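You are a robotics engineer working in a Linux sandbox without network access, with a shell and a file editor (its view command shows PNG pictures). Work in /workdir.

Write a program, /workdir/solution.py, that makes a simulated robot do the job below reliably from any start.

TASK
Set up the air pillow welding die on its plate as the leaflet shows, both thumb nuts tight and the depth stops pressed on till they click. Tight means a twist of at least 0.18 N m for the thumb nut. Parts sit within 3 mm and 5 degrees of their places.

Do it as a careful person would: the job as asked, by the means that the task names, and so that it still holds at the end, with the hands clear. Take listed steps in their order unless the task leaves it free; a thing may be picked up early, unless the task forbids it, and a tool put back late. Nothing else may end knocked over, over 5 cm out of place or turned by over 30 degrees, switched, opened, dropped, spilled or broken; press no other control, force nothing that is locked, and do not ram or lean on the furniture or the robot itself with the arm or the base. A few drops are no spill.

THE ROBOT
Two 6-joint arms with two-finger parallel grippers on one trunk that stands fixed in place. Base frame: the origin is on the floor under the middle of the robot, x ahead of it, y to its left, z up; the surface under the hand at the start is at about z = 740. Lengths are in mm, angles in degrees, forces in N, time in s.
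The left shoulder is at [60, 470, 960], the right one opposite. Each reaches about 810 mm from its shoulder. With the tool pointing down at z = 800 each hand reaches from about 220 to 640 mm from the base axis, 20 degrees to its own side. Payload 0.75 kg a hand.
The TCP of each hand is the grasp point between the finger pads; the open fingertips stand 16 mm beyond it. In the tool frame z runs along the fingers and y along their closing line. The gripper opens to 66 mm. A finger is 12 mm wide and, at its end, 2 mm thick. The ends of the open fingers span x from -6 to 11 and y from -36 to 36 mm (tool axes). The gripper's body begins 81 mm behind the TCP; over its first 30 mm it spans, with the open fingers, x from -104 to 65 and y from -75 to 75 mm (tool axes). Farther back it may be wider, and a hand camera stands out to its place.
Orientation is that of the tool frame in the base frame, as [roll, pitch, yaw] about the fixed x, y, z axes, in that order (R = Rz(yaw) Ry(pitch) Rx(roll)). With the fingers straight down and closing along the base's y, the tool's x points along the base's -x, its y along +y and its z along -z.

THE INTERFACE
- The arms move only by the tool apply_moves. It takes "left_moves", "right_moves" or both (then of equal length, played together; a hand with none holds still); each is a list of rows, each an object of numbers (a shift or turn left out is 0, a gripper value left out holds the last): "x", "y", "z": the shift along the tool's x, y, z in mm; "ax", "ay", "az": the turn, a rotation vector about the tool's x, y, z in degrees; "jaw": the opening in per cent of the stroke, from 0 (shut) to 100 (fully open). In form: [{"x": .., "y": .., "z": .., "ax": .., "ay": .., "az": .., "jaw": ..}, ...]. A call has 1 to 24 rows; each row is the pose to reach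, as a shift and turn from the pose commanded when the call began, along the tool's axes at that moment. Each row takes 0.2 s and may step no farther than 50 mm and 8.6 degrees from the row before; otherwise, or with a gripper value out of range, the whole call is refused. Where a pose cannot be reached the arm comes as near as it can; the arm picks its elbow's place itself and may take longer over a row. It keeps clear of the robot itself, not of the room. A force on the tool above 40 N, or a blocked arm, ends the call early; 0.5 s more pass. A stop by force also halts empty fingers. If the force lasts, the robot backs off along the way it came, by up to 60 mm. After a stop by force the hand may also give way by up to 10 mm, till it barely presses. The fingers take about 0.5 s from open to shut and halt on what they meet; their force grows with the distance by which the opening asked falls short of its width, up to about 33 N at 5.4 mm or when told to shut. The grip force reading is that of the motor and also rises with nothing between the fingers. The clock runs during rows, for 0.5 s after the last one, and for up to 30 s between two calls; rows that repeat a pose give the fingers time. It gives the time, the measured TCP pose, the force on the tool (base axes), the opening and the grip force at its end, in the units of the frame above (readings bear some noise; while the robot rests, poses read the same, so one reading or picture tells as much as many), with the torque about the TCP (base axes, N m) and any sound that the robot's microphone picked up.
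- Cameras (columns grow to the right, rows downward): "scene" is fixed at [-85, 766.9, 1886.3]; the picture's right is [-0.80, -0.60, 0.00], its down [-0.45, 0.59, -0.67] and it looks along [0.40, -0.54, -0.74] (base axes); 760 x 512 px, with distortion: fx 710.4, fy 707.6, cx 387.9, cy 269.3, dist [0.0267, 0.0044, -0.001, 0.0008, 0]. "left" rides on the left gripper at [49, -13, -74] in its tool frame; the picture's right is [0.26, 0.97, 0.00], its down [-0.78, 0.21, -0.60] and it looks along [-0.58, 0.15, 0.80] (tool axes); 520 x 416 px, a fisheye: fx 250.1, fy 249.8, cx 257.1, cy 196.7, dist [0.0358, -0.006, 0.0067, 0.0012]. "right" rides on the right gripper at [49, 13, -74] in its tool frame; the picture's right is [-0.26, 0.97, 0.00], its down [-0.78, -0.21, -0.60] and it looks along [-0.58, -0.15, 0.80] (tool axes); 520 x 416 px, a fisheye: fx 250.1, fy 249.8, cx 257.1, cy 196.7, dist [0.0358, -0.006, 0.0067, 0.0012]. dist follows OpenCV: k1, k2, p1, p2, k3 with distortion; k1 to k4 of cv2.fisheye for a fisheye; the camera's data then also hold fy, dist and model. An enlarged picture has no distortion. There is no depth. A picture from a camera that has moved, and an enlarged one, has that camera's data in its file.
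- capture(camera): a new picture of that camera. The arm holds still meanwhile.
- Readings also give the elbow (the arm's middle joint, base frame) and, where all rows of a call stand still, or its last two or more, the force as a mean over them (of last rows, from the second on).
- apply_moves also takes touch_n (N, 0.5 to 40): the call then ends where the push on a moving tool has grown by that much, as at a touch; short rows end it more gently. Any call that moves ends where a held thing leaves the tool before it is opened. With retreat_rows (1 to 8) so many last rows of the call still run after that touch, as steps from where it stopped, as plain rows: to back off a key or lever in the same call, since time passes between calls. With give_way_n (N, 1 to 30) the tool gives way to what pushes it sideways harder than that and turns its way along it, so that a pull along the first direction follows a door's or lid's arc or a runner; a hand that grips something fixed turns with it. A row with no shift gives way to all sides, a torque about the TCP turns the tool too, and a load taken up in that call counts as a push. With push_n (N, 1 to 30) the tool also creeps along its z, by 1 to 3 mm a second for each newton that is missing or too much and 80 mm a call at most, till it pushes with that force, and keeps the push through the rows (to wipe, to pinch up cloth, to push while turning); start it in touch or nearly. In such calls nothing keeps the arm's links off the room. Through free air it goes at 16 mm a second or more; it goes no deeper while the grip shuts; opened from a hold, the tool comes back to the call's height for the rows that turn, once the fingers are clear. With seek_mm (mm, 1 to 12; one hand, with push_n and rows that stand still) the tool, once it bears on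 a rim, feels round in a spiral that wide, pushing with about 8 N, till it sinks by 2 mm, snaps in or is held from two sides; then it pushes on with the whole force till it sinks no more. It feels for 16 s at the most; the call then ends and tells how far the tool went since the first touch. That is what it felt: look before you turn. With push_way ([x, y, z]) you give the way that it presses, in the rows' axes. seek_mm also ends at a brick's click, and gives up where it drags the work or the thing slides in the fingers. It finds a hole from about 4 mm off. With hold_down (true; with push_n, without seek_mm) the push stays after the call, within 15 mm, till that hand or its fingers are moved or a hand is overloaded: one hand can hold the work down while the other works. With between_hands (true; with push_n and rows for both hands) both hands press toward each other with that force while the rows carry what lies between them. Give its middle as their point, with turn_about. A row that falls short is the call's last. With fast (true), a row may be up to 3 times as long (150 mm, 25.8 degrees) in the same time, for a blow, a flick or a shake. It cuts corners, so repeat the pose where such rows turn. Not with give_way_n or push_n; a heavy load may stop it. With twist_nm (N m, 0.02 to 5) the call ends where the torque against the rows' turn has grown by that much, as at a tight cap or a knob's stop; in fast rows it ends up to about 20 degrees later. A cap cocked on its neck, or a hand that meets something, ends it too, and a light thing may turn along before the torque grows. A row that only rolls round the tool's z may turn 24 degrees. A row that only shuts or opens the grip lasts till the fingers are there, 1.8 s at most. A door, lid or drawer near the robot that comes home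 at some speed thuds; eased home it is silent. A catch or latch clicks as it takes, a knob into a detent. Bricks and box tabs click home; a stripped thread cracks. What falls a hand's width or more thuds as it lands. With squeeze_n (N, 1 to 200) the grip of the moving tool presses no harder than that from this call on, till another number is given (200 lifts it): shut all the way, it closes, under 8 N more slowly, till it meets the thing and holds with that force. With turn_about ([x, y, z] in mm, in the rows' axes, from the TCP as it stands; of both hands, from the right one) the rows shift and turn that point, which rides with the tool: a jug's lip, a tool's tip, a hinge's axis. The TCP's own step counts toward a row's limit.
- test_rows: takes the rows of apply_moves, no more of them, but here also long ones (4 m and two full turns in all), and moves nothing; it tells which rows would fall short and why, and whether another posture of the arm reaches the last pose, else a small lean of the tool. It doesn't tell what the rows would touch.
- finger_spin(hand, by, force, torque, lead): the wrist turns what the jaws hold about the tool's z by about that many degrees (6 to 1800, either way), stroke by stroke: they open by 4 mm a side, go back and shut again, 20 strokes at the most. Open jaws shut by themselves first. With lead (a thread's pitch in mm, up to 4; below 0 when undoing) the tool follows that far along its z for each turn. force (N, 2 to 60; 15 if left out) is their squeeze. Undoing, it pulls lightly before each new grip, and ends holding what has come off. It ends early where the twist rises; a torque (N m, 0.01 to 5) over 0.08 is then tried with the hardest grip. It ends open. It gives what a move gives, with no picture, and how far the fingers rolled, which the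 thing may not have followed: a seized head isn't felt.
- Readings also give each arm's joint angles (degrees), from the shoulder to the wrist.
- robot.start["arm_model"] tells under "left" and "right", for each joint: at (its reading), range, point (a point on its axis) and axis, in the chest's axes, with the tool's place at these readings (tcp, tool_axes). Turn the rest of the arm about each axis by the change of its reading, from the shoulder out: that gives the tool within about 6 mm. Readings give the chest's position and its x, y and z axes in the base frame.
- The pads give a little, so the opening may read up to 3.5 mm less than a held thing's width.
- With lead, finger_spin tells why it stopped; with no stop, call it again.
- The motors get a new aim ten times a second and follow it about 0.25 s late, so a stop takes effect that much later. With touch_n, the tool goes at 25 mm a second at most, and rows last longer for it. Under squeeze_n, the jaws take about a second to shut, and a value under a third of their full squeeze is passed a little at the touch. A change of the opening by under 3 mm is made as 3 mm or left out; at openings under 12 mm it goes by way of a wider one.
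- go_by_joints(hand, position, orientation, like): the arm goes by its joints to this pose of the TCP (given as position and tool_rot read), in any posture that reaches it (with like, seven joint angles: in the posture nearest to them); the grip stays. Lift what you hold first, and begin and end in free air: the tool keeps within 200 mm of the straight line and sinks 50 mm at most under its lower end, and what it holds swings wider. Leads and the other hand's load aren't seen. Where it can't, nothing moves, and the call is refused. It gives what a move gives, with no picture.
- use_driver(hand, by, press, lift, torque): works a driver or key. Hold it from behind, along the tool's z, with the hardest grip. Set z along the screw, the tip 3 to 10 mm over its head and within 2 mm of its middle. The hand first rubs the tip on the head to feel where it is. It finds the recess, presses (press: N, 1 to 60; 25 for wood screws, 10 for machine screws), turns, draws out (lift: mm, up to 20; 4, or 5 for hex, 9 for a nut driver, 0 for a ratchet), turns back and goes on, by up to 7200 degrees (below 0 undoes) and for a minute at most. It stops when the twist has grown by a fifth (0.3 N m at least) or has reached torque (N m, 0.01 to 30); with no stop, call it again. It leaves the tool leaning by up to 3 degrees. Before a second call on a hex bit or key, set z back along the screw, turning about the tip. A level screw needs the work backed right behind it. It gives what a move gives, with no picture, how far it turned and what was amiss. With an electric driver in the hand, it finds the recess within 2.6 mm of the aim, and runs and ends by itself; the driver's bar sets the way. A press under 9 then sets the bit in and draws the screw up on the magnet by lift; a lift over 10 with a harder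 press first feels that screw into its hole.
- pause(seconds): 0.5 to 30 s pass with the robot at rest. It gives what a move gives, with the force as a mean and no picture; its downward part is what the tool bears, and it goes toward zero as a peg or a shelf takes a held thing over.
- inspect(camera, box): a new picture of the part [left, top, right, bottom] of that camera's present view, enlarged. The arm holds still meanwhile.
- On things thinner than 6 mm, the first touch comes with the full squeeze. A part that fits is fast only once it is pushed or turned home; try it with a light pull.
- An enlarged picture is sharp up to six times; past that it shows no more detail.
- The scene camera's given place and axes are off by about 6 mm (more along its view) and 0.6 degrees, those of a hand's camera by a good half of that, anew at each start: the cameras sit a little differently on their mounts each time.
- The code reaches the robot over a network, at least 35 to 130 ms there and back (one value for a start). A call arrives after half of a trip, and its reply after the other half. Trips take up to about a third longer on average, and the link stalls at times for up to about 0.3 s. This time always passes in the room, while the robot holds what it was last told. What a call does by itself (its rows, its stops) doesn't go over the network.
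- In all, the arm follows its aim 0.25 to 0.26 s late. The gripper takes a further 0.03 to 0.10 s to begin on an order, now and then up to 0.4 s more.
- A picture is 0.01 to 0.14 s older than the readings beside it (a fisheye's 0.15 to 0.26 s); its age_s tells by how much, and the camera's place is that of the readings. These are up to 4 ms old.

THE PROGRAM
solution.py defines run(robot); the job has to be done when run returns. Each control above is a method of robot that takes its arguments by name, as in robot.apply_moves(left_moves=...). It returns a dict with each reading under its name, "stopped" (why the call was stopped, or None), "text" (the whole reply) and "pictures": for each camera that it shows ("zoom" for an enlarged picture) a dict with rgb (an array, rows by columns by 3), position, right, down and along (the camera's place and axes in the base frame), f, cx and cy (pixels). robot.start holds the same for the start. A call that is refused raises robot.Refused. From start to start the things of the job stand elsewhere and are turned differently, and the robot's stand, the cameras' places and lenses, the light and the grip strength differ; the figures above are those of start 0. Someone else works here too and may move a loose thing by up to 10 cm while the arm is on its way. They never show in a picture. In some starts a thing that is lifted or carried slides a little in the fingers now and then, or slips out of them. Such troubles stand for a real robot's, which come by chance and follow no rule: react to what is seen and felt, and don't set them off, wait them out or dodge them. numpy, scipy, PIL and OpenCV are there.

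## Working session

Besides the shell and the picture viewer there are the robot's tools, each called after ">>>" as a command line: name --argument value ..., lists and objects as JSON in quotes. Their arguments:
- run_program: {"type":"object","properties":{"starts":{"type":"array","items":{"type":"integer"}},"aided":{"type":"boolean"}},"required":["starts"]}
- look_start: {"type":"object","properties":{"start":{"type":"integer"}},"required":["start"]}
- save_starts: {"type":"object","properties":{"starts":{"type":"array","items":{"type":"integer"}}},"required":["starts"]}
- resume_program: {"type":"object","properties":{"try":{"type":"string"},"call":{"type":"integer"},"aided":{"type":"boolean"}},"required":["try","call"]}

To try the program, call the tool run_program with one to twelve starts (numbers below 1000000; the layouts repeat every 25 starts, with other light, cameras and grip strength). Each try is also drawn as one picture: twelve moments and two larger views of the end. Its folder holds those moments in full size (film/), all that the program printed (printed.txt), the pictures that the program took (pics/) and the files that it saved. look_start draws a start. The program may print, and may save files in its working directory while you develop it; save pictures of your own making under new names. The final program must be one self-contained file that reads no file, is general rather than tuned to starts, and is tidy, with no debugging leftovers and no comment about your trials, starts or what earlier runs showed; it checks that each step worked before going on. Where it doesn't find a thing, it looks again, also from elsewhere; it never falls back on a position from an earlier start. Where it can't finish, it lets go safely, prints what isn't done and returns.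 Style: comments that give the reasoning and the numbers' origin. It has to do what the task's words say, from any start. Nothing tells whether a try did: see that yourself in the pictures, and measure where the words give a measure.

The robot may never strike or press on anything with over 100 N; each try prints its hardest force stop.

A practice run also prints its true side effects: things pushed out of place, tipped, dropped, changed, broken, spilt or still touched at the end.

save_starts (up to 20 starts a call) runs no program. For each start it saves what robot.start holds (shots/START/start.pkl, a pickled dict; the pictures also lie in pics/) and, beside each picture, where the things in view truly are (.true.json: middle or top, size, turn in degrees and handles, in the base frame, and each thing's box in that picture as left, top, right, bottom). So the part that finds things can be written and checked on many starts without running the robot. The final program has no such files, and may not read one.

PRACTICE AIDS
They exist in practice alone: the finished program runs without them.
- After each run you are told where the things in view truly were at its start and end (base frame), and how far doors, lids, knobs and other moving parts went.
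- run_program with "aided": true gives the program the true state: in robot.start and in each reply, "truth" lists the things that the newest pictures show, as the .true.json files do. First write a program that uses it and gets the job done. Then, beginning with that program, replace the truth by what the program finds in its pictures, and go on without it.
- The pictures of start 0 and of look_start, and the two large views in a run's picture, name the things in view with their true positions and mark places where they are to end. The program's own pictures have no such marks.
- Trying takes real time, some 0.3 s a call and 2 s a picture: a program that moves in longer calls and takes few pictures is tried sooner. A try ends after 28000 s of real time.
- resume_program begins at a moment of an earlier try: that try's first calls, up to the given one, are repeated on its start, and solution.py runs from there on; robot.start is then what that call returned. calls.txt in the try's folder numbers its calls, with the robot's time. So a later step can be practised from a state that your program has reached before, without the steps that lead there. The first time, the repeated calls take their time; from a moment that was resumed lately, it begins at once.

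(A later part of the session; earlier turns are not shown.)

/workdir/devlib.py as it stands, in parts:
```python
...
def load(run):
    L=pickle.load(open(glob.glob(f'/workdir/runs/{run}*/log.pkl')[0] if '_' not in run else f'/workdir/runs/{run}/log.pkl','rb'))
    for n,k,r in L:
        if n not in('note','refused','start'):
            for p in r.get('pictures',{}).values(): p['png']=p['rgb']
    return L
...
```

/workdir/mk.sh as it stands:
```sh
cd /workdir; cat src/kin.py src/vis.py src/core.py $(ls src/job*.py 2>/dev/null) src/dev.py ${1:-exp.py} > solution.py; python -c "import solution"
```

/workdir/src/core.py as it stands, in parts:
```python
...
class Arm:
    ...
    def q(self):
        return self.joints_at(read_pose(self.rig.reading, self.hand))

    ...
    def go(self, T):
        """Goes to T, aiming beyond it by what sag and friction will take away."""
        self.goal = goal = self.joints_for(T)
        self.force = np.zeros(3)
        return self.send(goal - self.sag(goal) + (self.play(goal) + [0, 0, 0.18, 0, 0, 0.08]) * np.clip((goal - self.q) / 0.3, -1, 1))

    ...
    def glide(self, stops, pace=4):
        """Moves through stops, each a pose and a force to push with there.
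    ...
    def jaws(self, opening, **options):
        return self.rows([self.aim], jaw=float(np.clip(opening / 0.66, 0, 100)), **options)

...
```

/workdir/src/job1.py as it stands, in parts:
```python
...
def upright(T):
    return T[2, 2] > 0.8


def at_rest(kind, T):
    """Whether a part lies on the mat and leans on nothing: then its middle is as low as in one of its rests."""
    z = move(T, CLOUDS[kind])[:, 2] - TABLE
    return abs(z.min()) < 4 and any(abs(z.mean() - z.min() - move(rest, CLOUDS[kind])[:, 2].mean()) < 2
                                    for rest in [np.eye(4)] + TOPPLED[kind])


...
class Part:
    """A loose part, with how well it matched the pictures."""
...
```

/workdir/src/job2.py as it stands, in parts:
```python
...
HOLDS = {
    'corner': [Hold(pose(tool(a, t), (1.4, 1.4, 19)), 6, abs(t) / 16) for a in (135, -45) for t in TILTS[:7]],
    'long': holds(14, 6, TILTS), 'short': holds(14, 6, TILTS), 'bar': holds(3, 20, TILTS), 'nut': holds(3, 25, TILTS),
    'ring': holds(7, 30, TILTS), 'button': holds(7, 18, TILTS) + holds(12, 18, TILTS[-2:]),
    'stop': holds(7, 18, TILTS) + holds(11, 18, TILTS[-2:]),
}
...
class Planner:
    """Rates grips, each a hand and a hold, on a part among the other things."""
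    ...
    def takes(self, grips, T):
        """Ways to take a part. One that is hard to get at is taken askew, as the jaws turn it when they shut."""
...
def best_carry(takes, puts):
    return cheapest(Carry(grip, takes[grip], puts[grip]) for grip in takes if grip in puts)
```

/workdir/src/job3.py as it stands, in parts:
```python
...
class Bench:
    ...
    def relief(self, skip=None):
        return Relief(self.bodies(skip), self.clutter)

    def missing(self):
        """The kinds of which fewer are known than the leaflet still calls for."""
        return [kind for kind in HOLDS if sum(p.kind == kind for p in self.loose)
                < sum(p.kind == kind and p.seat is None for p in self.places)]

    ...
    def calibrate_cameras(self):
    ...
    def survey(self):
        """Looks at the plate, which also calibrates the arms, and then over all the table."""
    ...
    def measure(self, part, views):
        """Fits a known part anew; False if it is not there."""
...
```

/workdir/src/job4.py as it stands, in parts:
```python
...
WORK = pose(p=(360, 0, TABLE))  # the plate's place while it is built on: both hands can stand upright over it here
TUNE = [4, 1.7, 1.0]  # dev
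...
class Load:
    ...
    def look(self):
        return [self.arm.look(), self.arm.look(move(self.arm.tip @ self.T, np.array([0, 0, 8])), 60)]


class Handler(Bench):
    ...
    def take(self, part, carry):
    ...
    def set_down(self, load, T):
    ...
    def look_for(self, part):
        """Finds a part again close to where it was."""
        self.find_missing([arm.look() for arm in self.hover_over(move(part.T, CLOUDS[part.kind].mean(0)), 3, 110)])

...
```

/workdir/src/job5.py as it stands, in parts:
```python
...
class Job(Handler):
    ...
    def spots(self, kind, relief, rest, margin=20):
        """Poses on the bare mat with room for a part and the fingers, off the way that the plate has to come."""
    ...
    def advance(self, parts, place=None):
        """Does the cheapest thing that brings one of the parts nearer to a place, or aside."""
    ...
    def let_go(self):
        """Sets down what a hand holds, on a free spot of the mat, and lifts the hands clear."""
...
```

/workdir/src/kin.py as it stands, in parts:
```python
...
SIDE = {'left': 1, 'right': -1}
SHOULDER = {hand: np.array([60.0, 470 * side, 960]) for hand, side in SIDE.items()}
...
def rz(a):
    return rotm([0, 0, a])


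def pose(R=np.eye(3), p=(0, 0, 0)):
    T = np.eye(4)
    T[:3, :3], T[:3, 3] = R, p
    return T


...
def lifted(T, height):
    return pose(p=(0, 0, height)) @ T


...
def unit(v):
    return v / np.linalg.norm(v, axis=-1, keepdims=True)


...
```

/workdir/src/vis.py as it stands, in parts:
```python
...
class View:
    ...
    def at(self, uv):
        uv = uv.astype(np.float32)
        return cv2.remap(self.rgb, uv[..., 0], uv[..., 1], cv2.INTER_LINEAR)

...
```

>>> run_program --starts '[1,5,8,9,12,13]'

```text
start 1: the program ran to its end; ended at 376 s after 264 calls; force stops 0; side effects: none; picture: runs/033_start1/film.png
truly, at the start (base frame, mm): die plate middle [555.0, 0.0, 759.0], turned -90.0 degrees; corner rule middle [383.0, 369.0, 757.0], turned -58.0 degrees; corner rule middle [537.0, 356.0, 757.0], turned 14.0 degrees; corner rule middle [446.0, -384.0, 757.0], turned -87.0 degrees; corner rule middle [543.0, -428.0, 757.0], turned 66.0 degrees; long rule middle [571.0, 236.0, 757.0], turned -3.0 degrees; short rule middle [424.0, -213.0, 757.0], turned 1.0 degrees; clamp bar middle [450.0, -274.0, 745.0], turned -69.0 degrees; long rule middle [503.0, 298.0, 757.0], turned -1.0 degrees; short rule middle [612.0, -227.0, 757.0], turned 6.0 degrees; clamp bar middle [525.0, -335.0, 745.0], turned -90.0 degrees; valve ring middle [557.0, 446.0, 753.0], turned -114.0 degrees; quilting button middle [474.0, 426.0, 753.0], turned -88.0 degrees; quilting button middle [695.0, 145.0, 753.0], turned -86.0 degrees; quilting button middle [618.0, -289.0, 753.0], turned -123.0 degrees; thumb nut middle [682.0, 340.0, 747.0], turned -123.0 degrees
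truly, at the end (base frame, mm): die plate middle [555.0, 0.0, 759.0], turned -90.0 degrees; corner rule middle [331.0, 369.0, 757.0], turned 29.0 degrees; corner rule middle [537.0, 356.0, 757.0], turned 14.0 degrees; corner rule middle [446.0, -384.0, 757.0], turned -87.0 degrees; corner rule middle [543.0, -428.0, 757.0], turned 66.0 degrees; long rule middle [571.0, 236.0, 757.0], turned -3.0 degrees; short rule middle [386.0, -103.0, 757.0], turned 89.0 degrees; clamp bar middle [450.0, -274.0, 745.0], turned -69.0 degrees; long rule middle [371.0, 219.0, 757.0], turned -90.0 degrees; short rule middle [612.0, -227.0, 757.0], turned 6.0 degrees; clamp bar middle [525.0, -335.0, 745.0], turned -90.0 degrees; valve ring middle [557.0, 446.0, 753.0], turned -114.0 degrees; quilting button middle [474.0, 426.0, 753.0], turned -88.0 degrees; quilting button middle [695.0, 145.0, 753.0], turned -86.0 degrees; quilting button middle [618.0, -289.0, 753.0], turned -123.0 degrees; thumb nut middle [682.0, 340.0, 747.0], turned -123.0 degrees
short UP
corner UP
long UP
stop [ 647. -474.] up[-1.  0. -0.] s0.93 0 UP
corner UP

start 5: the program ran to its end; ended at 175 s after 131 calls; force stops 0; side effects: none; picture: runs/033_start5/film.png
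truly, at the start (base frame, mm): die plate middle [555.0, 0.0, 759.0], turned -90.0 degrees; corner rule middle [384.0, 330.0, 757.0], turned -66.0 degrees; corner rule middle [549.0, 350.0, 757.0], turned 15.0 degrees; corner rule middle [478.0, -406.0, 757.0], turned -116.0 degrees; corner rule middle [579.0, -409.0, 757.0], turned 106.0 degrees; long rule middle [520.0, 232.0, 757.0], turned -7.0 degrees; short rule middle [391.0, -184.0, 757.0], turned 16.0 degrees; clamp bar middle [465.0, -288.0, 745.0], turned -90.0 degrees; long rule middle [548.0, 295.0, 757.0], turned 2.0 degrees; short rule middle [562.0, -225.0, 757.0], turned 10.0 degrees; clamp bar middle [510.0, -355.0, 745.0], turned -93.0 degrees; valve ring middle [568.0, 432.0, 753.0], turned -80.0 degrees; quilting button middle [491.0, 424.0, 753.0], turned -117.0 degrees; quilting button middle [707.0, 153.0, 753.0], turned -94.0 degrees; quilting button middle [641.0, -225.0, 753.0], turned -71.0 degrees; thumb nut middle [738.0, 325.0, 747.0], turned -111.0 degrees
truly, at the end (base frame, mm): die plate middle [555.0, 0.0, 759.0], turned -90.0 degrees; corner rule middle [360.0, 367.0, 757.0], turned -55.0 degrees; corner rule middle [549.0, 350.0, 757.0], turned 15.0 degrees; corner rule middle [478.0, -406.0, 757.0], turned -116.0 degrees; corner rule middle [579.0, -409.0, 757.0], turned 106.0 degrees; long rule middle [520.0, 232.0, 757.0], turned -7.0 degrees; short rule middle [386.0, 3.0, 757.0], turned 90.0 degrees; clamp bar middle [465.0, -288.0, 745.0], turned -90.0 degrees; long rule middle [548.0, 295.0, 757.0], turned 2.0 degrees; short rule middle [562.0, -225.0, 757.0], turned 10.0 degrees; clamp bar middle [510.0, -355.0, 745.0], turned -93.0 degrees; valve ring middle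 [568.0, 432.0, 753.0], turned -80.0 degrees; quilting button middle [491.0, 424.0, 753.0], turned -117.0 degrees; quilting button middle [707.0, 153.0, 753.0], turned -94.0 degrees; quilting button middle [641.0, -225.0, 753.0], turned -71.0 degrees; thumb nut middle [738.0, 325.0, 747.0], turned -111.0 degrees
short UP
corner UP
Traceback (most recent call last):
  File "solution.py", line 1920, in run
    try: exp(Spy(robot,RESUME_CALL))
         ~~~^^^^^^^^^^^^^^^^^^^^^^^^
  File "solution.py", line 1934, in exp
    load=job.take(part,c); arm=load.arm
  File "solution.py", line 1398, in take
    arm, hold, skew = self.arms[carry.hand], carry.hold, carry.take.skew
                                ^^^^^^^^^^
AttributeError: 'Way' object has no attribute 'hand'

start 8: the program ran to its end; ended at 378 s after 274 calls; force stops 0; side effects: none; picture: runs/033_start8/film.png
truly, at the start (base frame, mm): die plate middle [555.0, 0.0, 759.0], turned -90.0 degrees; corner rule middle [422.0, 366.0, 757.0], turned -111.0 degrees; corner rule middle [510.0, 342.0, 757.0], turned 2.0 degrees; corner rule middle [416.0, -407.0, 757.0], turned -119.0 degrees; corner rule middle [594.0, -441.0, 757.0], turned 59.0 degrees; long rule middle [554.0, 225.0, 757.0], turned 6.0 degrees; short rule middle [402.0, -224.0, 757.0], turned -22.0 degrees; clamp bar middle [491.0, -297.0, 745.0], turned -89.0 degrees; long rule middle [488.0, 285.0, 757.0], turned -1.0 degrees; short rule middle [666.0, -216.0, 757.0], turned 26.0 degrees; clamp bar middle [531.0, -364.0, 745.0], turned -92.0 degrees; valve ring middle [580.0, 389.0, 753.0], turned -82.0 degrees; quilting button middle [546.0, 433.0, 753.0], turned -71.0 degrees; quilting button middle [726.0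, 226.0, 753.0], turned -109.0 degrees; quilting button middle [629.0, -315.0, 753.0], turned -85.0 degrees; thumb nut middle [729.0, 300.0, 747.0], turned -108.0 degrees
truly, at the end (base frame, mm): die plate middle [555.0, 0.0, 759.0], turned -90.0 degrees; corner rule middle [422.0, 366.0, 757.0], turned -111.0 degrees; corner rule middle [510.0, 342.0, 757.0], turned 2.0 degrees; corner rule middle [380.0, -467.0, 757.0], turned 118.0 degrees; corner rule middle [594.0, -441.0, 757.0], turned 59.0 degrees; long rule middle [554.0, 225.0, 757.0], turned 6.0 degrees; short rule middle [354.0, -235.0, 757.0], turned -134.0 degrees; clamp bar middle [491.0, -297.0, 745.0], turned -89.0 degrees; long rule middle [370.0, 184.0, 757.0], turned 100.0 degrees; short rule middle [666.0, -216.0, 757.0], turned 26.0 degrees; clamp bar middle [531.0, -364.0, 745.0], turned -92.0 degrees; valve ring middle [580.0, 389.0, 753.0], turned -82.0 degrees; quilting button middle [546.0, 433.0, 753.0], turned -71.0 degrees; quilting button middle [726.0, 226.0, 753.0], turned -109.0 degrees; quilting button middle [629.0, -315.0, 753.0], turned -85.0 degrees; thumb nut middle [729.0, 300.0, 747.0], turned -108.0 degrees
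short UP
corner UP
long UP
stop [360. 468.] up[-1.  0.  0.] s0.97 0 UP
corner UP

start 9: the program ran to its end; ended at 380 s after 298 calls; force stops 0; side effects: none; picture: runs/033_start9/film.png
truly, at the start (base frame, mm): die plate middle [555.0, 0.0, 759.0], turned -90.0 degrees; corner rule middle [419.0, 366.0, 757.0], turned -110.0 degrees; corner rule middle [564.0, 333.0, 757.0], turned 1.0 degrees; corner rule middle [388.0, -270.0, 757.0], turned -112.0 degrees; corner rule middle [530.0, -443.0, 757.0], turned 112.0 degrees; long rule middle [473.0, 223.0, 757.0], turned -13.0 degrees; short rule middle [443.0, -210.0, 757.0], turned -6.0 degrees; clamp bar middle [506.0, -296.0, 745.0], turned -89.0 degrees; long rule middle [552.0, 280.0, 757.0], turned 0.0 degrees; short rule middle [666.0, -244.0, 757.0], turned 7.0 degrees; clamp bar middle [499.0, -370.0, 745.0], turned -107.0 degrees; valve ring middle [554.0, 438.0, 753.0], turned -88.0 degrees; quilting button middle [469.0, 324.0, 753.0], turned -84.0 degrees; quilting button middle [698.0, 217.0, 753.0], turned -123.0 degrees; quilting button middle [546.0, -222.0, 753.0], turned -90.0 degrees; thumb nut middle [629.0, 331.0, 747.0], turned -120.0 degrees
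truly, at the end (base frame, mm): die plate middle [555.0, 0.0, 759.0], turned -90.0 degrees; corner rule middle [419.0, 366.0, 757.0], turned -110.0 degrees; corner rule middle [564.0, 333.0, 757.0], turned 1.0 degrees; corner rule middle [365.0, -424.0, 757.0], turned -44.0 degrees; corner rule middle [530.0, -443.0, 757.0], turned 112.0 degrees; long rule middle [365.0, 184.0, 757.0], turned -89.0 degrees; short rule middle [341.0, -114.0, 757.0], turned -134.0 degrees; clamp bar middle [506.0, -296.0, 745.0], turned -89.0 degrees; long rule middle [552.0, 280.0, 757.0], turned 0.0 degrees; short rule middle [666.0, -244.0, 757.0], turned 7.0 degrees; clamp bar middle [499.0, -370.0, 745.0], turned -107.0 degrees; valve ring middle [554.0, 438.0, 753.0], turned -88.0 degrees; quilting button middle [469.0, 324.0, 753.0], turned -84.0 degrees; quilting button middle [698.0, 217.0, 753.0], turned -123.0 degrees; quilting button middle [546.0, -222.0, 753.0], turned -90.0 degrees; thumb nut middle [660.0, 476.0, 747.0], turned -91.0 degrees
short UP
corner UP
long UP
nut lost UP
corner UP

start 12: the program ran to its end; ended at 385 s after 314 calls; force stops 0; side effects: none; picture: runs/033_start12/film.png
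truly, at the start (base frame, mm): die plate middle [555.0, 0.0, 759.0], turned -90.0 degrees; corner rule middle [584.0, 226.0, 757.0], turned -77.0 degrees; corner rule middle [537.0, 344.0, 757.0], turned -36.0 degrees; corner rule middle [390.0, -413.0, 757.0], turned -75.0 degrees; corner rule middle [584.0, -435.0, 757.0], turned 106.0 degrees; long rule middle [445.0, 249.0, 757.0], turned 1.0 degrees; short rule middle [471.0, -224.0, 757.0], turned 24.0 degrees; clamp bar middle [526.0, -295.0, 745.0], turned -91.0 degrees; long rule middle [561.0, 295.0, 757.0], turned 0.0 degrees; short rule middle [687.0, -215.0, 757.0], turned 10.0 degrees; clamp bar middle [536.0, -353.0, 745.0], turned -83.0 degrees; valve ring middle [578.0, 431.0, 753.0], turned -110.0 degrees; quilting button middle [398.0, 437.0, 753.0], turned -125.0 degrees; quilting button middle [656.0, 207.0, 753.0], turned -75.0 degrees; quilting button middle [646.0, -288.0, 753.0], turned -106.0 degrees; thumb nut middle [701.0, 327.0, 747.0], turned -115.0 degrees
truly, at the end (base frame, mm): die plate middle [555.0, 0.0, 759.0], turned -90.0 degrees; corner rule middle [584.0, 226.0, 757.0], turned -77.0 degrees; corner rule middle [537.0, 344.0, 757.0], turned -36.0 degrees; corner rule middle [399.0, -437.0, 757.0], turned -141.0 degrees; corner rule middle [584.0, -435.0, 757.0], turned 106.0 degrees; long rule middle [360.0, 261.0, 757.0], turned -90.0 degrees; short rule middle [472.0, -226.0, 757.0], turned 25.0 degrees; clamp bar middle [526.0, -295.0, 745.0], turned -91.0 degrees; long rule middle [561.0, 295.0, 757.0], turned 0.0 degrees; short rule middle [687.0, -215.0, 757.0], turned 10.0 degrees; clamp bar middle [536.0, -353.0, 745.0], turned -83.0 degrees; valve ring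 middle [578.0, 431.0, 753.0], turned -110.0 degrees; quilting button middle [398.0, 437.0, 753.0], turned -125.0 degrees; quilting button middle [656.0, 207.0, 753.0], turned -75.0 degrees; quilting button middle [646.0, -288.0, 753.0], turned -106.0 degrees; thumb nut middle [701.0, 327.0, 747.0], turned -115.0 degrees
short T a short has slipped out of the fingers
corner UP
long UP
stop [433. 452.] up[-1.  0. -0.] s0.98 2 UP
corner UP

start 13: the program ran to its end; ended at 351 s after 242 calls; force stops 0; side effects: none; picture: runs/033_start13/film.png
truly, at the start (base frame, mm): die plate middle [555.0, 0.0, 759.0], turned -90.0 degrees; corner rule middle [396.0, 361.0, 757.0], turned -86.0 degrees; corner rule middle [553.0, 345.0, 757.0], turned 4.0 degrees; corner rule middle [400.0, -280.0, 757.0], turned -93.0 degrees; corner rule middle [504.0, -416.0, 757.0], turned 58.0 degrees; long rule middle [541.0, 204.0, 757.0], turned 1.0 degrees; short rule middle [380.0, -205.0, 757.0], turned -28.0 degrees; clamp bar middle [520.0, -281.0, 745.0], turned -89.0 degrees; long rule middle [519.0, 297.0, 757.0], turned -2.0 degrees; short rule middle [548.0, -224.0, 757.0], turned -11.0 degrees; clamp bar middle [488.0, -361.0, 745.0], turned -93.0 degrees; valve ring middle [630.0, 431.0, 753.0], turned -75.0 degrees; quilting button middle [413.0, 412.0, 753.0], turned -61.0 degrees; quilting button middle [676.0, 242.0, 753.0], turned -90.0 degrees; quilting button middle [735.0, -200.0, 753.0], turned -105.0 degrees; thumb nut middle [661.0, 301.0, 747.0], turned -51.0 degrees
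truly, at the end (base frame, mm): die plate middle [555.0, 0.0, 759.0], turned -90.0 degrees; corner rule middle [396.0, 361.0, 757.0], turned -86.0 degrees; corner rule middle [381.0, -468.0, 757.0], turned 82.0 degrees; corner rule middle [504.0, -416.0, 757.0], turned 58.0 degrees; long rule middle [541.0, 204.0, 757.0], turned 1.0 degrees; short rule middle [336.0, -115.0, 757.0], turned 45.0 degrees; clamp bar middle [520.0, -281.0, 745.0], turned -89.0 degrees; long rule middle [369.0, 163.0, 757.0], turned -90.0 degrees; short rule middle [548.0, -224.0, 757.0], turned -11.0 degrees; clamp bar middle [488.0, -361.0, 745.0], turned -93.0 degrees; valve ring middle [624.0, 508.0, 753.0], turned -40.0 degrees; quilting button middle [413.0, 412.0, 753.0], turned -61.0 degrees; quilting button middle [676.0, 242.0, 753.0], turned -90.0 degrees; quilting button middle [735.0, -200.0, 753.0], turned -105.0 degrees; thumb nut middle [661.0, 301.0, 747.0], turned -51.0 degrees; depth stop middle [540.0, 253.0, 752.0], turned -100.0 degrees
short UP
corner UP
long UP
ring UP
corner UP
```

```bash
cd /workdir && cat > expA.py <<'E'
SETS=[(4,1.7,1.0),(6,2.5,1.0),(4,1.7,1.6),(2,1.0,1.3)]
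def exp(robot):
    job=Job(robot); job.calibrate_cameras(); job.survey(); job.home=WORK; Job.at_work=lambda s:True
    seed=int(abs(robot.start['left_position'][0])*10)+int(abs(robot.start['right_position'][1])*10); rng=np.random.default_rng(seed); n=seed
    for kind in ['short','corner','long']*4:
        try:
            parts=[p for p in job.loose if p.kind==kind and upright(p.T)]
            if not parts: continue
            part=min(parts,key=lambda p:p.T[0,3]); rel=job.relief(part); pl=Planner(job.cal,rel,kind)
            grips=[(h,hold) for h in SIDE for hold in HOLDS[kind]]; sp=job.spots(kind,rel,np.eye(4),55); sp=sp[sp[:,0,3]>310]; sp=sp[rng.permutation(len(sp))]; tk=pl.takes(grips,part.T)
            for i in range(len(sp)):
                c=best_carry(tk,pl.at(grips,sp[i]))
                if c.cost<5: break
            else: continue
            job.set_down(job.take(part,c),c.end); part=job.loose[-1]; arm=job.arms[c.hand]; arm.jaws(50); job.measure(part,[arm.look()])
            a=rng.choice([90,-90]) if kind!='corner' else rng.choice([0,90,180,270,45,225]); d=part.T[:3,:3]@rz(a)[:,0]
            tip=arm.tip; tip[:3,3]=part.T[:3,3]+[0,0,29]
            arm.jaws(0); arm.go(lifted(pose(p=-27*d)@tip,25)); arm.go(pose(p=-27*d)@tip); arm.glide([(pose(p=(30+14*(kind=='corner'))*d+[0,0,3])@tip,2*d)],8); arm.go(lifted(arm.tip,50))
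            job.loose.remove(part); job.look_for(Part(kind,pose(p=20*d)@part.T)); out=[]
            for i in range(5):
                if kind in job.missing(): out.append('lost'); job.survey()
                bad=[p for p in job.loose if not(upright(p.T) and at_rest(p.kind,p.T))]
                if not bad: out.append('UP' if kind not in job.missing() else 'LOST'); break
                p=bad[0]; out.append(f'{p.T[2,:3].round(1)}'.replace(' ','').replace('0.','.'))
                if i==4: job.loose.remove(p); job.places.remove([q for q in job.places if q.kind==p.kind][0]); break
                n+=1; TUNE[:]=SETS[n%4]; out.append('#'+str(n%4))
                try: job.advance([p])
                except Trouble as t: out.append(str(t)); job.let_go(); job.survey()
            print(kind,*out)
        except Trouble as t: print(kind,'T',t); job.let_go(); job.survey()
E
sh mk.sh expA.py
```

```text
(no output)
```

>>> run_program --starts '[1,8,9]'

```text
start 1: the program ran to its end; ended at 1782 s after 1284 calls; force stops 4, the hardest at 45 N; side effects: none; picture: runs/034_start1/film.png
truly, at the start (base frame, mm): die plate middle [555.0, 0.0, 759.0], turned -90.0 degrees; corner rule middle [383.0, 369.0, 757.0], turned -58.0 degrees; corner rule middle [537.0, 356.0, 757.0], turned 14.0 degrees; corner rule middle [446.0, -384.0, 757.0], turned -87.0 degrees; corner rule middle [543.0, -428.0, 757.0], turned 66.0 degrees; long rule middle [571.0, 236.0, 757.0], turned -3.0 degrees; short rule middle [424.0, -213.0, 757.0], turned 1.0 degrees; clamp bar middle [450.0, -274.0, 745.0], turned -69.0 degrees; long rule middle [503.0, 298.0, 757.0], turned -1.0 degrees; short rule middle [612.0, -227.0, 757.0], turned 6.0 degrees; clamp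 bar middle [525.0, -335.0, 745.0], turned -90.0 degrees; valve ring middle [557.0, 446.0, 753.0], turned -114.0 degrees; quilting button middle [474.0, 426.0, 753.0], turned -88.0 degrees; quilting button middle [695.0, 145.0, 753.0], turned -86.0 degrees; quilting button middle [618.0, -289.0, 753.0], turned -123.0 degrees; thumb nut middle [682.0, 340.0, 747.0], turned -123.0 degrees
truly, at the end (base frame, mm): die plate middle [555.0, 0.0, 759.0], turned -90.0 degrees; corner rule middle [319.0, 126.0, 757.0], turned 127.0 degrees; corner rule middle [537.0, 356.0, 757.0], turned 14.0 degrees; corner rule middle [452.0, -387.0, 757.0], turned -95.0 degrees; corner rule middle [543.0, -428.0, 757.0], turned 66.0 degrees; long rule middle [383.0, 458.0, 758.0], turned 90.0 degrees; short rule middle [266.0, -47.0, 746.0], turned 86.0 degrees; clamp bar middle [450.0, -274.0, 745.0], turned -69.0 degrees; long rule middle [343.0, 454.0, 746.0], turned -62.0 degrees; short rule middle [388.0, -352.0, 746.0], turned 151.0 degrees; clamp bar middle [525.0, -335.0, 745.0], turned -90.0 degrees; valve ring middle [557.0, 446.0, 753.0], turned -114.0 degrees; quilting button middle [474.0, 426.0, 753.0], turned -88.0 degrees; quilting button middle [695.0, 145.0, 753.0], turned -86.0 degrees; quilting button middle [618.0, -289.0, 753.0], turned -123.0 degrees; thumb nut middle [682.0, 340.0, 747.0], turned -123.0 degrees
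short [-.-1.-.2] #1 [-.-1.-.2] #2 [-.-1.-.2] #3 [.-1.-.2] #0 [-.-1.-.2]
corner UP
long [.-1.-.2] #1 [-.-1.-.2] #2 UP
short [.-1.-.2] #3 [-.-1.-.2] #0 [-.-1.-.2] #1 [-.-1.-.2] #2 [.-1.-.2]
corner UP
long [-.-1.-.2] #3 [.-1.-.2] #0 [-.-1.-.2] #1 [.-1.-.2] #2 [.-1.-.2]
corner UP
long [.1-.9.3] #3 [-.2-.9.3] #0 [-.-1.-.2] #1 lost [.11..3] #2 a long has slipped out of the fingers [-.3.9.3]
corner T a corner has slipped out of the fingers

start 8: the program ran to its end; ended at 1446 s after 1103 calls; force stops 1, the hardest at 40 N; side effects: none; picture: runs/034_start8/film.png
truly, at the start (base frame, mm): die plate middle [555.0, 0.0, 759.0], turned -90.0 degrees; corner rule middle [422.0, 366.0, 757.0], turned -111.0 degrees; corner rule middle [510.0, 342.0, 757.0], turned 2.0 degrees; corner rule middle [416.0, -407.0, 757.0], turned -119.0 degrees; corner rule middle [594.0, -441.0, 757.0], turned 59.0 degrees; long rule middle [554.0, 225.0, 757.0], turned 6.0 degrees; short rule middle [402.0, -224.0, 757.0], turned -22.0 degrees; clamp bar middle [491.0, -297.0, 745.0], turned -89.0 degrees; long rule middle [488.0, 285.0, 757.0], turned -1.0 degrees; short rule middle [666.0, -216.0, 757.0], turned 26.0 degrees; clamp bar middle [531.0, -364.0, 745.0], turned -92.0 degrees; valve ring middle [580.0, 389.0, 753.0], turned -82.0 degrees; quilting button middle [546.0, 433.0, 753.0], turned -71.0 degrees; quilting button middle [726.0, 226.0, 753.0], turned -109.0 degrees; quilting button middle [629.0, -315.0, 753.0], turned -85.0 degrees; thumb nut middle [729.0, 300.0, 747.0], turned -108.0 degrees
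truly, at the end (base frame, mm): die plate middle [555.0, 0.0, 759.0], turned -90.0 degrees; corner rule middle [422.0, 366.0, 757.0], turned -111.0 degrees; corner rule middle [510.0, 342.0, 757.0], turned 2.0 degrees; corner rule middle [298.0, -257.0, 757.0], turned 8.0 degrees; corner rule middle [594.0, -441.0, 757.0], turned 59.0 degrees; long rule middle [554.0, 225.0, 757.0], turned 6.0 degrees; short rule middle [307.0, 132.0, 757.0], turned -134.0 degrees; clamp bar middle [491.0, -297.0, 745.0], turned -89.0 degrees; long rule middle [303.0, 480.0, 757.0], turned -136.0 degrees; short rule middle [666.0, -216.0, 757.0], turned 26.0 degrees; clamp bar middle [531.0, -364.0, 745.0], turned -92.0 degrees; valve ring middle [580.0, 389.0, 753.0], turned -82.0 degrees; quilting button middle [546.0, 433.0, 753.0], turned -71.0 degrees; quilting button middle [726.0, 226.0, 753.0], turned -109.0 degrees; quilting button middle [629.0, -315.0, 753.0], turned -85.0 degrees; thumb nut middle [729.0, 300.0, 747.0], turned -108.0 degrees
short T a pose is out of reach
corner UP
long [.-1.-.2] #1 [.-1.-.2] #2 UP
short [-.-1.-.2] #3 UP
corner UP
long [.-1.-.2] #0 UP
short [.-1.-.2] #1 UP
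corner T a corner is not where it was
long [-.-1.-.2] #2 [.1.-.2] #3 [-.-1.-.2] #0 [.1.-.1] #1 UP
short [.-1.-.2] #2 [.-1.-.2] #3 UP
corner UP
long [.-1.-.2] #0 [-.-1.-.2] #1 UP

start 9: the program ran to its end; ended at 2204 s after 1595 calls; force stops 4, the hardest at 44 N; side effects: none; picture: runs/034_start9/film.png
truly, at the start (base frame, mm): die plate middle [555.0, 0.0, 759.0], turned -90.0 degrees; corner rule middle [419.0, 366.0, 757.0], turned -110.0 degrees; corner rule middle [564.0, 333.0, 757.0], turned 1.0 degrees; corner rule middle [388.0, -270.0, 757.0], turned -112.0 degrees; corner rule middle [530.0, -443.0, 757.0], turned 112.0 degrees; long rule middle [473.0, 223.0, 757.0], turned -13.0 degrees; short rule middle [443.0, -210.0, 757.0], turned -6.0 degrees; clamp bar middle [506.0, -296.0, 745.0], turned -89.0 degrees; long rule middle [552.0, 280.0, 757.0], turned 0.0 degrees; short rule middle [666.0, -244.0, 757.0], turned 7.0 degrees; clamp bar middle [499.0, -370.0, 745.0], turned -107.0 degrees; valve ring middle [554.0, 438.0, 753.0], turned -88.0 degrees; quilting button middle [469.0, 324.0, 753.0], turned -84.0 degrees; quilting button middle [698.0, 217.0, 753.0], turned -123.0 degrees; quilting button middle [546.0, -222.0, 753.0], turned -90.0 degrees; thumb nut middle [629.0, 331.0, 747.0], turned -120.0 degrees
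truly, at the end (base frame, mm): die plate middle [555.0, 0.0, 759.0], turned -90.0 degrees; corner rule middle [622.0, 441.0, 757.0], turned 45.0 degrees; corner rule middle [564.0, 333.0, 757.0], turned 1.0 degrees; corner rule middle [313.0, -29.0, 757.0], turned 63.0 degrees; corner rule middle [530.0, -443.0, 757.0], turned 112.0 degrees; long rule middle [377.0, 460.0, 746.0], turned -129.0 degrees; short rule middle [342.0, -83.0, 746.0], turned 72.0 degrees; clamp bar middle [506.0, -296.0, 745.0], turned -89.0 degrees; long rule middle [359.0, 184.0, 746.0], turned -89.0 degrees; short rule middle [300.0, -218.0, 746.0], turned -7.0 degrees; clamp bar middle [499.0, -370.0, 745.0], turned -107.0 degrees; valve ring middle [554.0, 438.0, 753.0], turned -88.0 degrees; quilting button middle [698.0, 217.0, 753.0], turned -123.0 degrees; quilting button middle [546.0, -222.0, 753.0], turned -90.0 degrees; thumb nut middle [629.0, 331.0, 747.0], turned -120.0 degrees; depth stop middle [665.0, 384.0, 752.0], turned -51.0 degrees
short [.-1.-.2] #0 UP
corner UP
long [.-1.-.2] #1 UP
short [-.-1.-.2] #2 [-.-1.-.2] #3 [.-1.-.2] #0 [-.-1.-.2] #1 [-.-1.-.2]
corner UP
long [.-1.-.2] #2 [.-1.-.2] #3 [.-1.-.2] #0 [.-1.-.2] #1 [.-1.-.2]
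short [-.-1.-.2] #2 [-.-1.-.2] #3 [-.-1.-.2] #0 [-.-1.-.2] #1 [-.-1.-.2]
corner lost LOST
long [-.-1.-.2] #2 [-.-1.-.2] #3 [-.-1.-.2] #0 [-.-1.-.2] #1 UP
corner lost [-.2-.7.6] #2 [.2.-1.] #3 a corner has slipped out of the fingers UP
long [.-1.-.2] #0 [.-1.-.2] #1 [.-1.-.2] #2 [-.-1.-.2] #3 [.-1.-.2]
```

```bash
cd /workdir && cat > t41.py <<'E'
exec(open('devlib.py').read())
for d in sorted(glob.glob('runs/'+sys.argv[1]+'*')):
    L=load(d.split('/')[1]); N=[(k,r) for n,k,r in L if n=='note' and k in('plan','ridge','close')]
    for i,(k,r) in enumerate(N):
        if k=='plan' and r['end'] is None and i+3<len(N) and N[i+1][0]=='ridge':
            a,b,c=N[i+1][1],N[i+2][1],N[i+3][1]; T=r['T']; side=unit(-T[:2,2]); rad=unit(T[:2,3]-SHOULDER[r['hand']][:2])
            T1=c.get('T'); 
            if T1 is None: continue
            print(d[9:],r['call'],r['kind'][:5],r['hand'][0],'r%.0f rad%5.2f tilt%3d'%(np.linalg.norm(T[:2,3]-SHOULDER[r['hand']][:2]),side@rad,a['tilt']),'P%4.1f D%4.1f'%(a['press'],a['draw']),'| d%5.1f z%5.1f | d%5.1f z%5.1f'%(a['d'],a['z'],b['d'],b['z']),'| moved%5.1f'%((T1-T)[:2,3]@side),'UP' if T1[2,2]>.9 else 'over' if T1[:2,2]@T[:2,2]<0 else '')
E
python t41.py 034
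```

```text
start1 107 short r r492 rad 0.48 tilt  0 P11.6 D 4.5 | d  2.1 z  0.1 | d 17.0 z-13.3 | moved-11.2 
start1 147 short r r483 rad 0.43 tilt  0 P 7.8 D 5.8 | d  2.0 z  0.1 | d 18.3 z-11.8 | moved  1.1 
start1 189 short r r483 rad 0.43 tilt  0 P 4.3 D 3.6 | d -0.1 z  0.5 | d 15.9 z-11.5 | moved -0.7 
start1 225 short r r482 rad 0.42 tilt  0 P 7.8 D 3.7 | d  2.2 z  0.7 | d 15.1 z-12.5 | moved -7.1 
start1 354 long l r340 rad-0.99 tilt  0 P18.3 D 7.9 | d 11.5 z-12.1 | d 21.7 z-15.0 | moved  0.2 
start1 388 long l r340 rad-0.99 tilt  0 P12.3 D10.7 | d  3.2 z -0.0 | d 22.1 z-13.6 | moved  8.4 UP
start1 467 short r r286 rad-0.89 tilt  0 P 4.3 D 3.6 | d  1.4 z  1.0 | d  5.6 z -0.3 | moved-11.6 
start1 501 short r r296 rad-0.90 tilt  0 P 7.8 D 3.6 | d  1.4 z  1.3 | d  4.6 z  0.1 | moved-11.6 
start1 531 short r r307 rad-0.91 tilt  0 P11.6 D 4.6 | d  3.1 z  1.0 | d 18.3 z-11.4 | moved-13.3 
start1 561 short r r319 rad-0.92 tilt  0 P 7.8 D 5.8 | d  2.2 z  1.2 | d 18.9 z-11.8 | moved-11.1 
start1 692 long l r247 rad 0.64 tilt  0 P 6.9 D 7.1 | d -0.9 z  0.3 | d 14.3 z -0.0 | moved 21.0 
start1 732 long l r266 rad 0.72 tilt  0 P12.3 D 6.6 | d  0.6 z -0.0 | d 12.2 z  0.7 | moved -0.3 
start1 762 long l r268 rad 0.71 tilt  0 P18.3 D 8.2 | d -1.1 z -0.0 | d 17.6 z  0.1 | moved 20.2 
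start1 798 long l r287 rad 0.81 tilt  0 P12.3 D10.7 | d  0.2 z  0.3 | d 19.9 z  0.6 | moved  6.6 
start1 1002 long l r265 rad-0.85 tilt  0 P18.3 D 8.2 | d  8.2 z -8.1 | d 19.6 z-12.7 | moved -1.8 
start8 246 long l r279 rad-0.85 tilt  0 P18.3 D 8.0 | d  5.3 z -0.1 | d 19.4 z-13.1 | moved -7.7 
start8 278 long l r286 rad-0.86 tilt  0 P12.3 D10.6 | d  2.2 z  0.6 | d 21.7 z-12.0 | moved  7.5 UP
start8 352 short l r407 rad 0.59 tilt  0 P 4.3 D 3.6 | d  0.3 z -0.2 | d 17.6 z-10.5 | moved  4.6 UP
start8 484 long l r293 rad-0.80 tilt  0 P12.3 D 6.6 | d  1.5 z  0.6 | d  5.1 z -1.0 | moved  9.0 UP
start8 559 short l r514 rad 0.53 tilt  0 P11.6 D 4.6 | d  2.3 z -0.6 | d 16.7 z-12.2 | moved  2.4 UP
start8 712 long l r300 rad-0.08 tilt  0 P12.3 D10.7 | d  0.2 z -0.9 | d 16.6 z-11.1 | moved  0.5 
start8 742 long l r301 rad-0.08 tilt  0 P 6.9 D 7.0 | d  2.1 z  0.5 | d 17.4 z-11.3 | moved -6.4 
start8 772 long l r301 rad-0.10 tilt  0 P12.3 D 6.8 | d  2.5 z -1.4 | d 17.6 z-12.0 | moved -6.6 
start8 800 long l r304 rad-0.12 tilt -8 P18.3 D 7.6 | d  2.4 z  0.8 | d 17.9 z-11.9 | moved  5.3 UP
start8 876 short l r417 rad 0.99 tilt  0 P 7.8 D 5.8 | d -0.8 z -0.1 | d 25.3 z -0.8 | moved -0.8 
start8 908 short l r417 rad 0.99 tilt  0 P 4.3 D 3.6 | d -0.8 z  0.2 | d 14.0 z-10.9 | moved  2.4 UP
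start8 1039 long l r246 rad 0.71 tilt  0 P12.3 D 6.8 | d -2.2 z -0.2 | d 13.2 z -2.4 | moved-15.2 
start8 1071 long l r237 rad 0.67 tilt -8 P18.3 D 8.2 | d  0.8 z -1.3 | d 16.3 z-10.8 | moved  4.6 UP
start9 107 short r r305 rad-0.87 tilt  0 P 7.8 D 3.6 | d  1.0 z  0.9 | d  4.0 z -0.4 | moved  8.0 UP
start9 230 long l r294 rad-0.80 tilt  0 P18.3 D 8.1 | d  4.7 z  0.6 | d 21.3 z-13.8 | moved  7.3 UP
start9 307 short r r479 rad-0.59 tilt  0 P 7.8 D 5.8 | d  2.9 z  1.2 | d  6.3 z  1.1 | moved  4.5 
start9 339 short r r477 rad-0.57 tilt  0 P 4.3 D 3.6 | d -0.4 z  1.0 | d  7.1 z  0.7 | moved  0.2 
start9 375 short r r477 rad-0.56 tilt  0 P 7.8 D 3.6 | d  0.6 z  1.5 | d  5.3 z  1.1 | moved 11.8 
start9 411 short r r473 rad-0.42 tilt  0 P11.6 D 4.6 | d  3.3 z  0.1 | d  3.4 z  0.4 | moved  9.2 
start9 534 long l r266 rad 0.70 tilt  0 P12.3 D10.7 | d -2.9 z  0.7 | d 17.3 z  1.2 | moved 24.4 
start9 570 long l r289 rad 0.78 tilt  0 P 6.9 D 7.1 | d  0.0 z  1.8 | d 15.8 z  1.8 | moved 24.0 
start9 604 long l r312 rad 0.82 tilt  0 P12.3 D 6.7 | d -0.6 z  1.7 | d 18.3 z  2.6 | moved 10.3 
start9 634 long l r322 rad 0.83 tilt  0 P18.3 D 7.9 | d  2.1 z  1.7 | d 20.8 z  2.4 | moved-23.1 over
start9 721 short r r419 rad-0.72 tilt  0 P 7.8 D 5.8 | d  2.3 z  1.2 | d 15.6 z -8.2 | moved-12.9 
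start9 751 short r r429 rad-0.73 tilt  0 P 4.3 D 3.6 | d -0.4 z  1.2 | d  5.1 z  0.6 | moved -5.7 
start9 793 short r r433 rad-0.73 tilt  0 P 7.8 D 3.7 | d  0.7 z  0.8 | d  6.5 z  0.5 | moved -5.1 
start9 821 short r r438 rad-0.73 tilt  0 P11.6 D 4.6 | d  4.2 z  0.3 | d 13.8 z -3.7 | moved-13.2 
start9 1031 long l r430 rad-0.70 tilt  0 P12.3 D10.7 | d  1.9 z  0.5 | d 22.5 z-14.6 | moved  1.8 
start9 1067 long l r428 rad-0.69 tilt  0 P 6.9 D 7.0 | d  1.2 z  2.2 | d  4.5 z  1.6 | moved -7.8 
start9 1099 long l r434 rad-0.70 tilt  0 P12.3 D 6.7 | d  1.8 z  0.3 | d 19.1 z-10.9 | moved -8.0 
start9 1127 long l r440 rad-0.71 tilt  0 P18.3 D 8.0 | d  3.6 z  0.3 | d 21.6 z-13.3 | moved  8.1 UP
start9 1471 long l r436 rad 0.76 tilt  0 P12.3 D 6.7 | d -5.0 z -6.3 | d 14.8 z-13.1 | moved  0.1 
start9 1501 long l r437 rad 0.76 tilt  0 P18.3 D 8.2 | d -3.7 z -6.6 | d 14.1 z-13.1 | moved  0.4 
start9 1531 long l r437 rad 0.76 tilt  0 P12.3 D10.6 | d -3.6 z -6.7 | d 17.3 z-11.5 | moved-31.9 over
start9 1567 long l r413 rad-0.73 tilt  0 P 6.9 D 7.1 | d  2.2 z  0.9 | d 10.5 z  0.4 | moved 13.5 
```

```bash
cd /workdir && ls && wc -l src/*.py && cat mk.sh && cat expA.py
```

```text
_r.py
an1.py
cal.pkl
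devlib.py
ed.py
exp.py
expA.py
fr.npy
ln.py
mk.sh
mont.py
nutdata.pkl
pics
res.py
runs
shots
solution.py
src
src_bak_ctx3
src_bak_ctx4
src_bak_ctx5
src_bak_ctx6
start0
t1.py
t10.py
t11.py
t12.py
t13.py
t14.py
t15.py
t16.py
t17.py
t18.py
t19.py
t2.py
t20.py
t21.py
t22.py
t23.py
t24.py
t25.py
t26.py
t27.py
t28.py
t29.py
t3.py
t30.py
t31.py
t32.py
t33.py
t34.py
t35.py
t36.py
t37.py
t38.py
t39.py
t4.py
t40.py
t41.py
t5.py
t6.py
t7.py
t8.py
t9.py
  287 src/core.py
   40 src/dev.py
  150 src/job1.py
  273 src/job2.py
  240 src/job3.py
  286 src/job4.py
  235 src/job5.py
  125 src/kin.py
  287 src/vis.py
 1923 total
cd /workdir; cat src/kin.py src/vis.py src/core.py $(ls src/job*.py 2>/dev/null) src/dev.py ${1:-exp.py} > solution.py; python -c "import solution"
SETS=[(4,1.7,1.0),(6,2.5,1.0),(4,1.7,1.6),(2,1.0,1.3)]
def exp(robot):
    job=Job(robot); job.calibrate_cameras(); job.survey(); job.home=WORK; Job.at_work=lambda s:True
    seed=int(abs(robot.start['left_position'][0])*10)+int(abs(robot.start['right_position'][1])*10); rng=np.random.default_rng(seed); n=seed
    for kind in ['short','corner','long']*4:
        try:
            parts=[p for p in job.loose if p.kind==kind and upright(p.T)]
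            if not parts: continue
            part=min(parts,key=lambda p:p.T[0,3]); rel=job.relief(part); pl=Planner(job.cal,rel,kind)
            grips=[(h,hold) for h in SIDE for hold in HOLDS[kind]]; sp=job.spots(kind,rel,np.eye(4),55); sp=sp[sp[:,0,3]>310]; sp=sp[rng.permutation(len(sp))]; tk=pl.takes(grips,part.T)
            for i in range(len(sp)):
                c=best_carry(tk,pl.at(grips,sp[i]))
                if c.cost<5: break
            else: continue
            job.set_down(job.take(part,c),c.end); part=job.loose[-1]; arm=job.arms[c.hand]; arm.jaws(50); job.measure(part,[arm.look()])
            a=rng.choice([90,-90]) if kind!='corner' else rng.choice([0,90,180,270,45,225]); d=part.T[:3,:3]@rz(a)[:,0]
            tip=arm.tip; tip[:3,3]=part.T[:3,3]+[0,0,29]
            arm.jaws(0); arm.go(lifted(pose(p=-27*d)@tip,25)); arm.go(pose(p=-27*d)@tip); arm.glide([(pose(p=(30+14*(kind=='corner'))*d+[0,0,3])@tip,2*d)],8); arm.go(lifted(arm.tip,50))
            job.loose.remove(part); job.look_for(Part(kind,pose(p=20*d)@part.T)); out=[]
            for i in range(5):
                if kind in job.missing(): out.append('lost'); job.survey()
                bad=[p for p in job.loose if not(upright(p.T) and at_rest(p.kind,p.T))]
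                if not bad: out.append('UP' if kind not in job.missing() else 'LOST'); break
                p=bad[0]; out.append(f'{p.T[2,:3].round(1)}'.replace(' ','').replace('0.','.'))
                if i==4: job.loose.remove(p); job.places.remove([q for q in job.places if q.kind==p.kind][0]); break
                n+=1; TUNE[:]=SETS[n%4]; out.append('#'+str(n%4))
                try: job.advance([p])
                except Trouble as t: out.append(str(t)); job.let_go(); job.survey()
            print(kind,*out)
        except Trouble as t: print(kind,'T',t); job.let_go(); job.survey()
```

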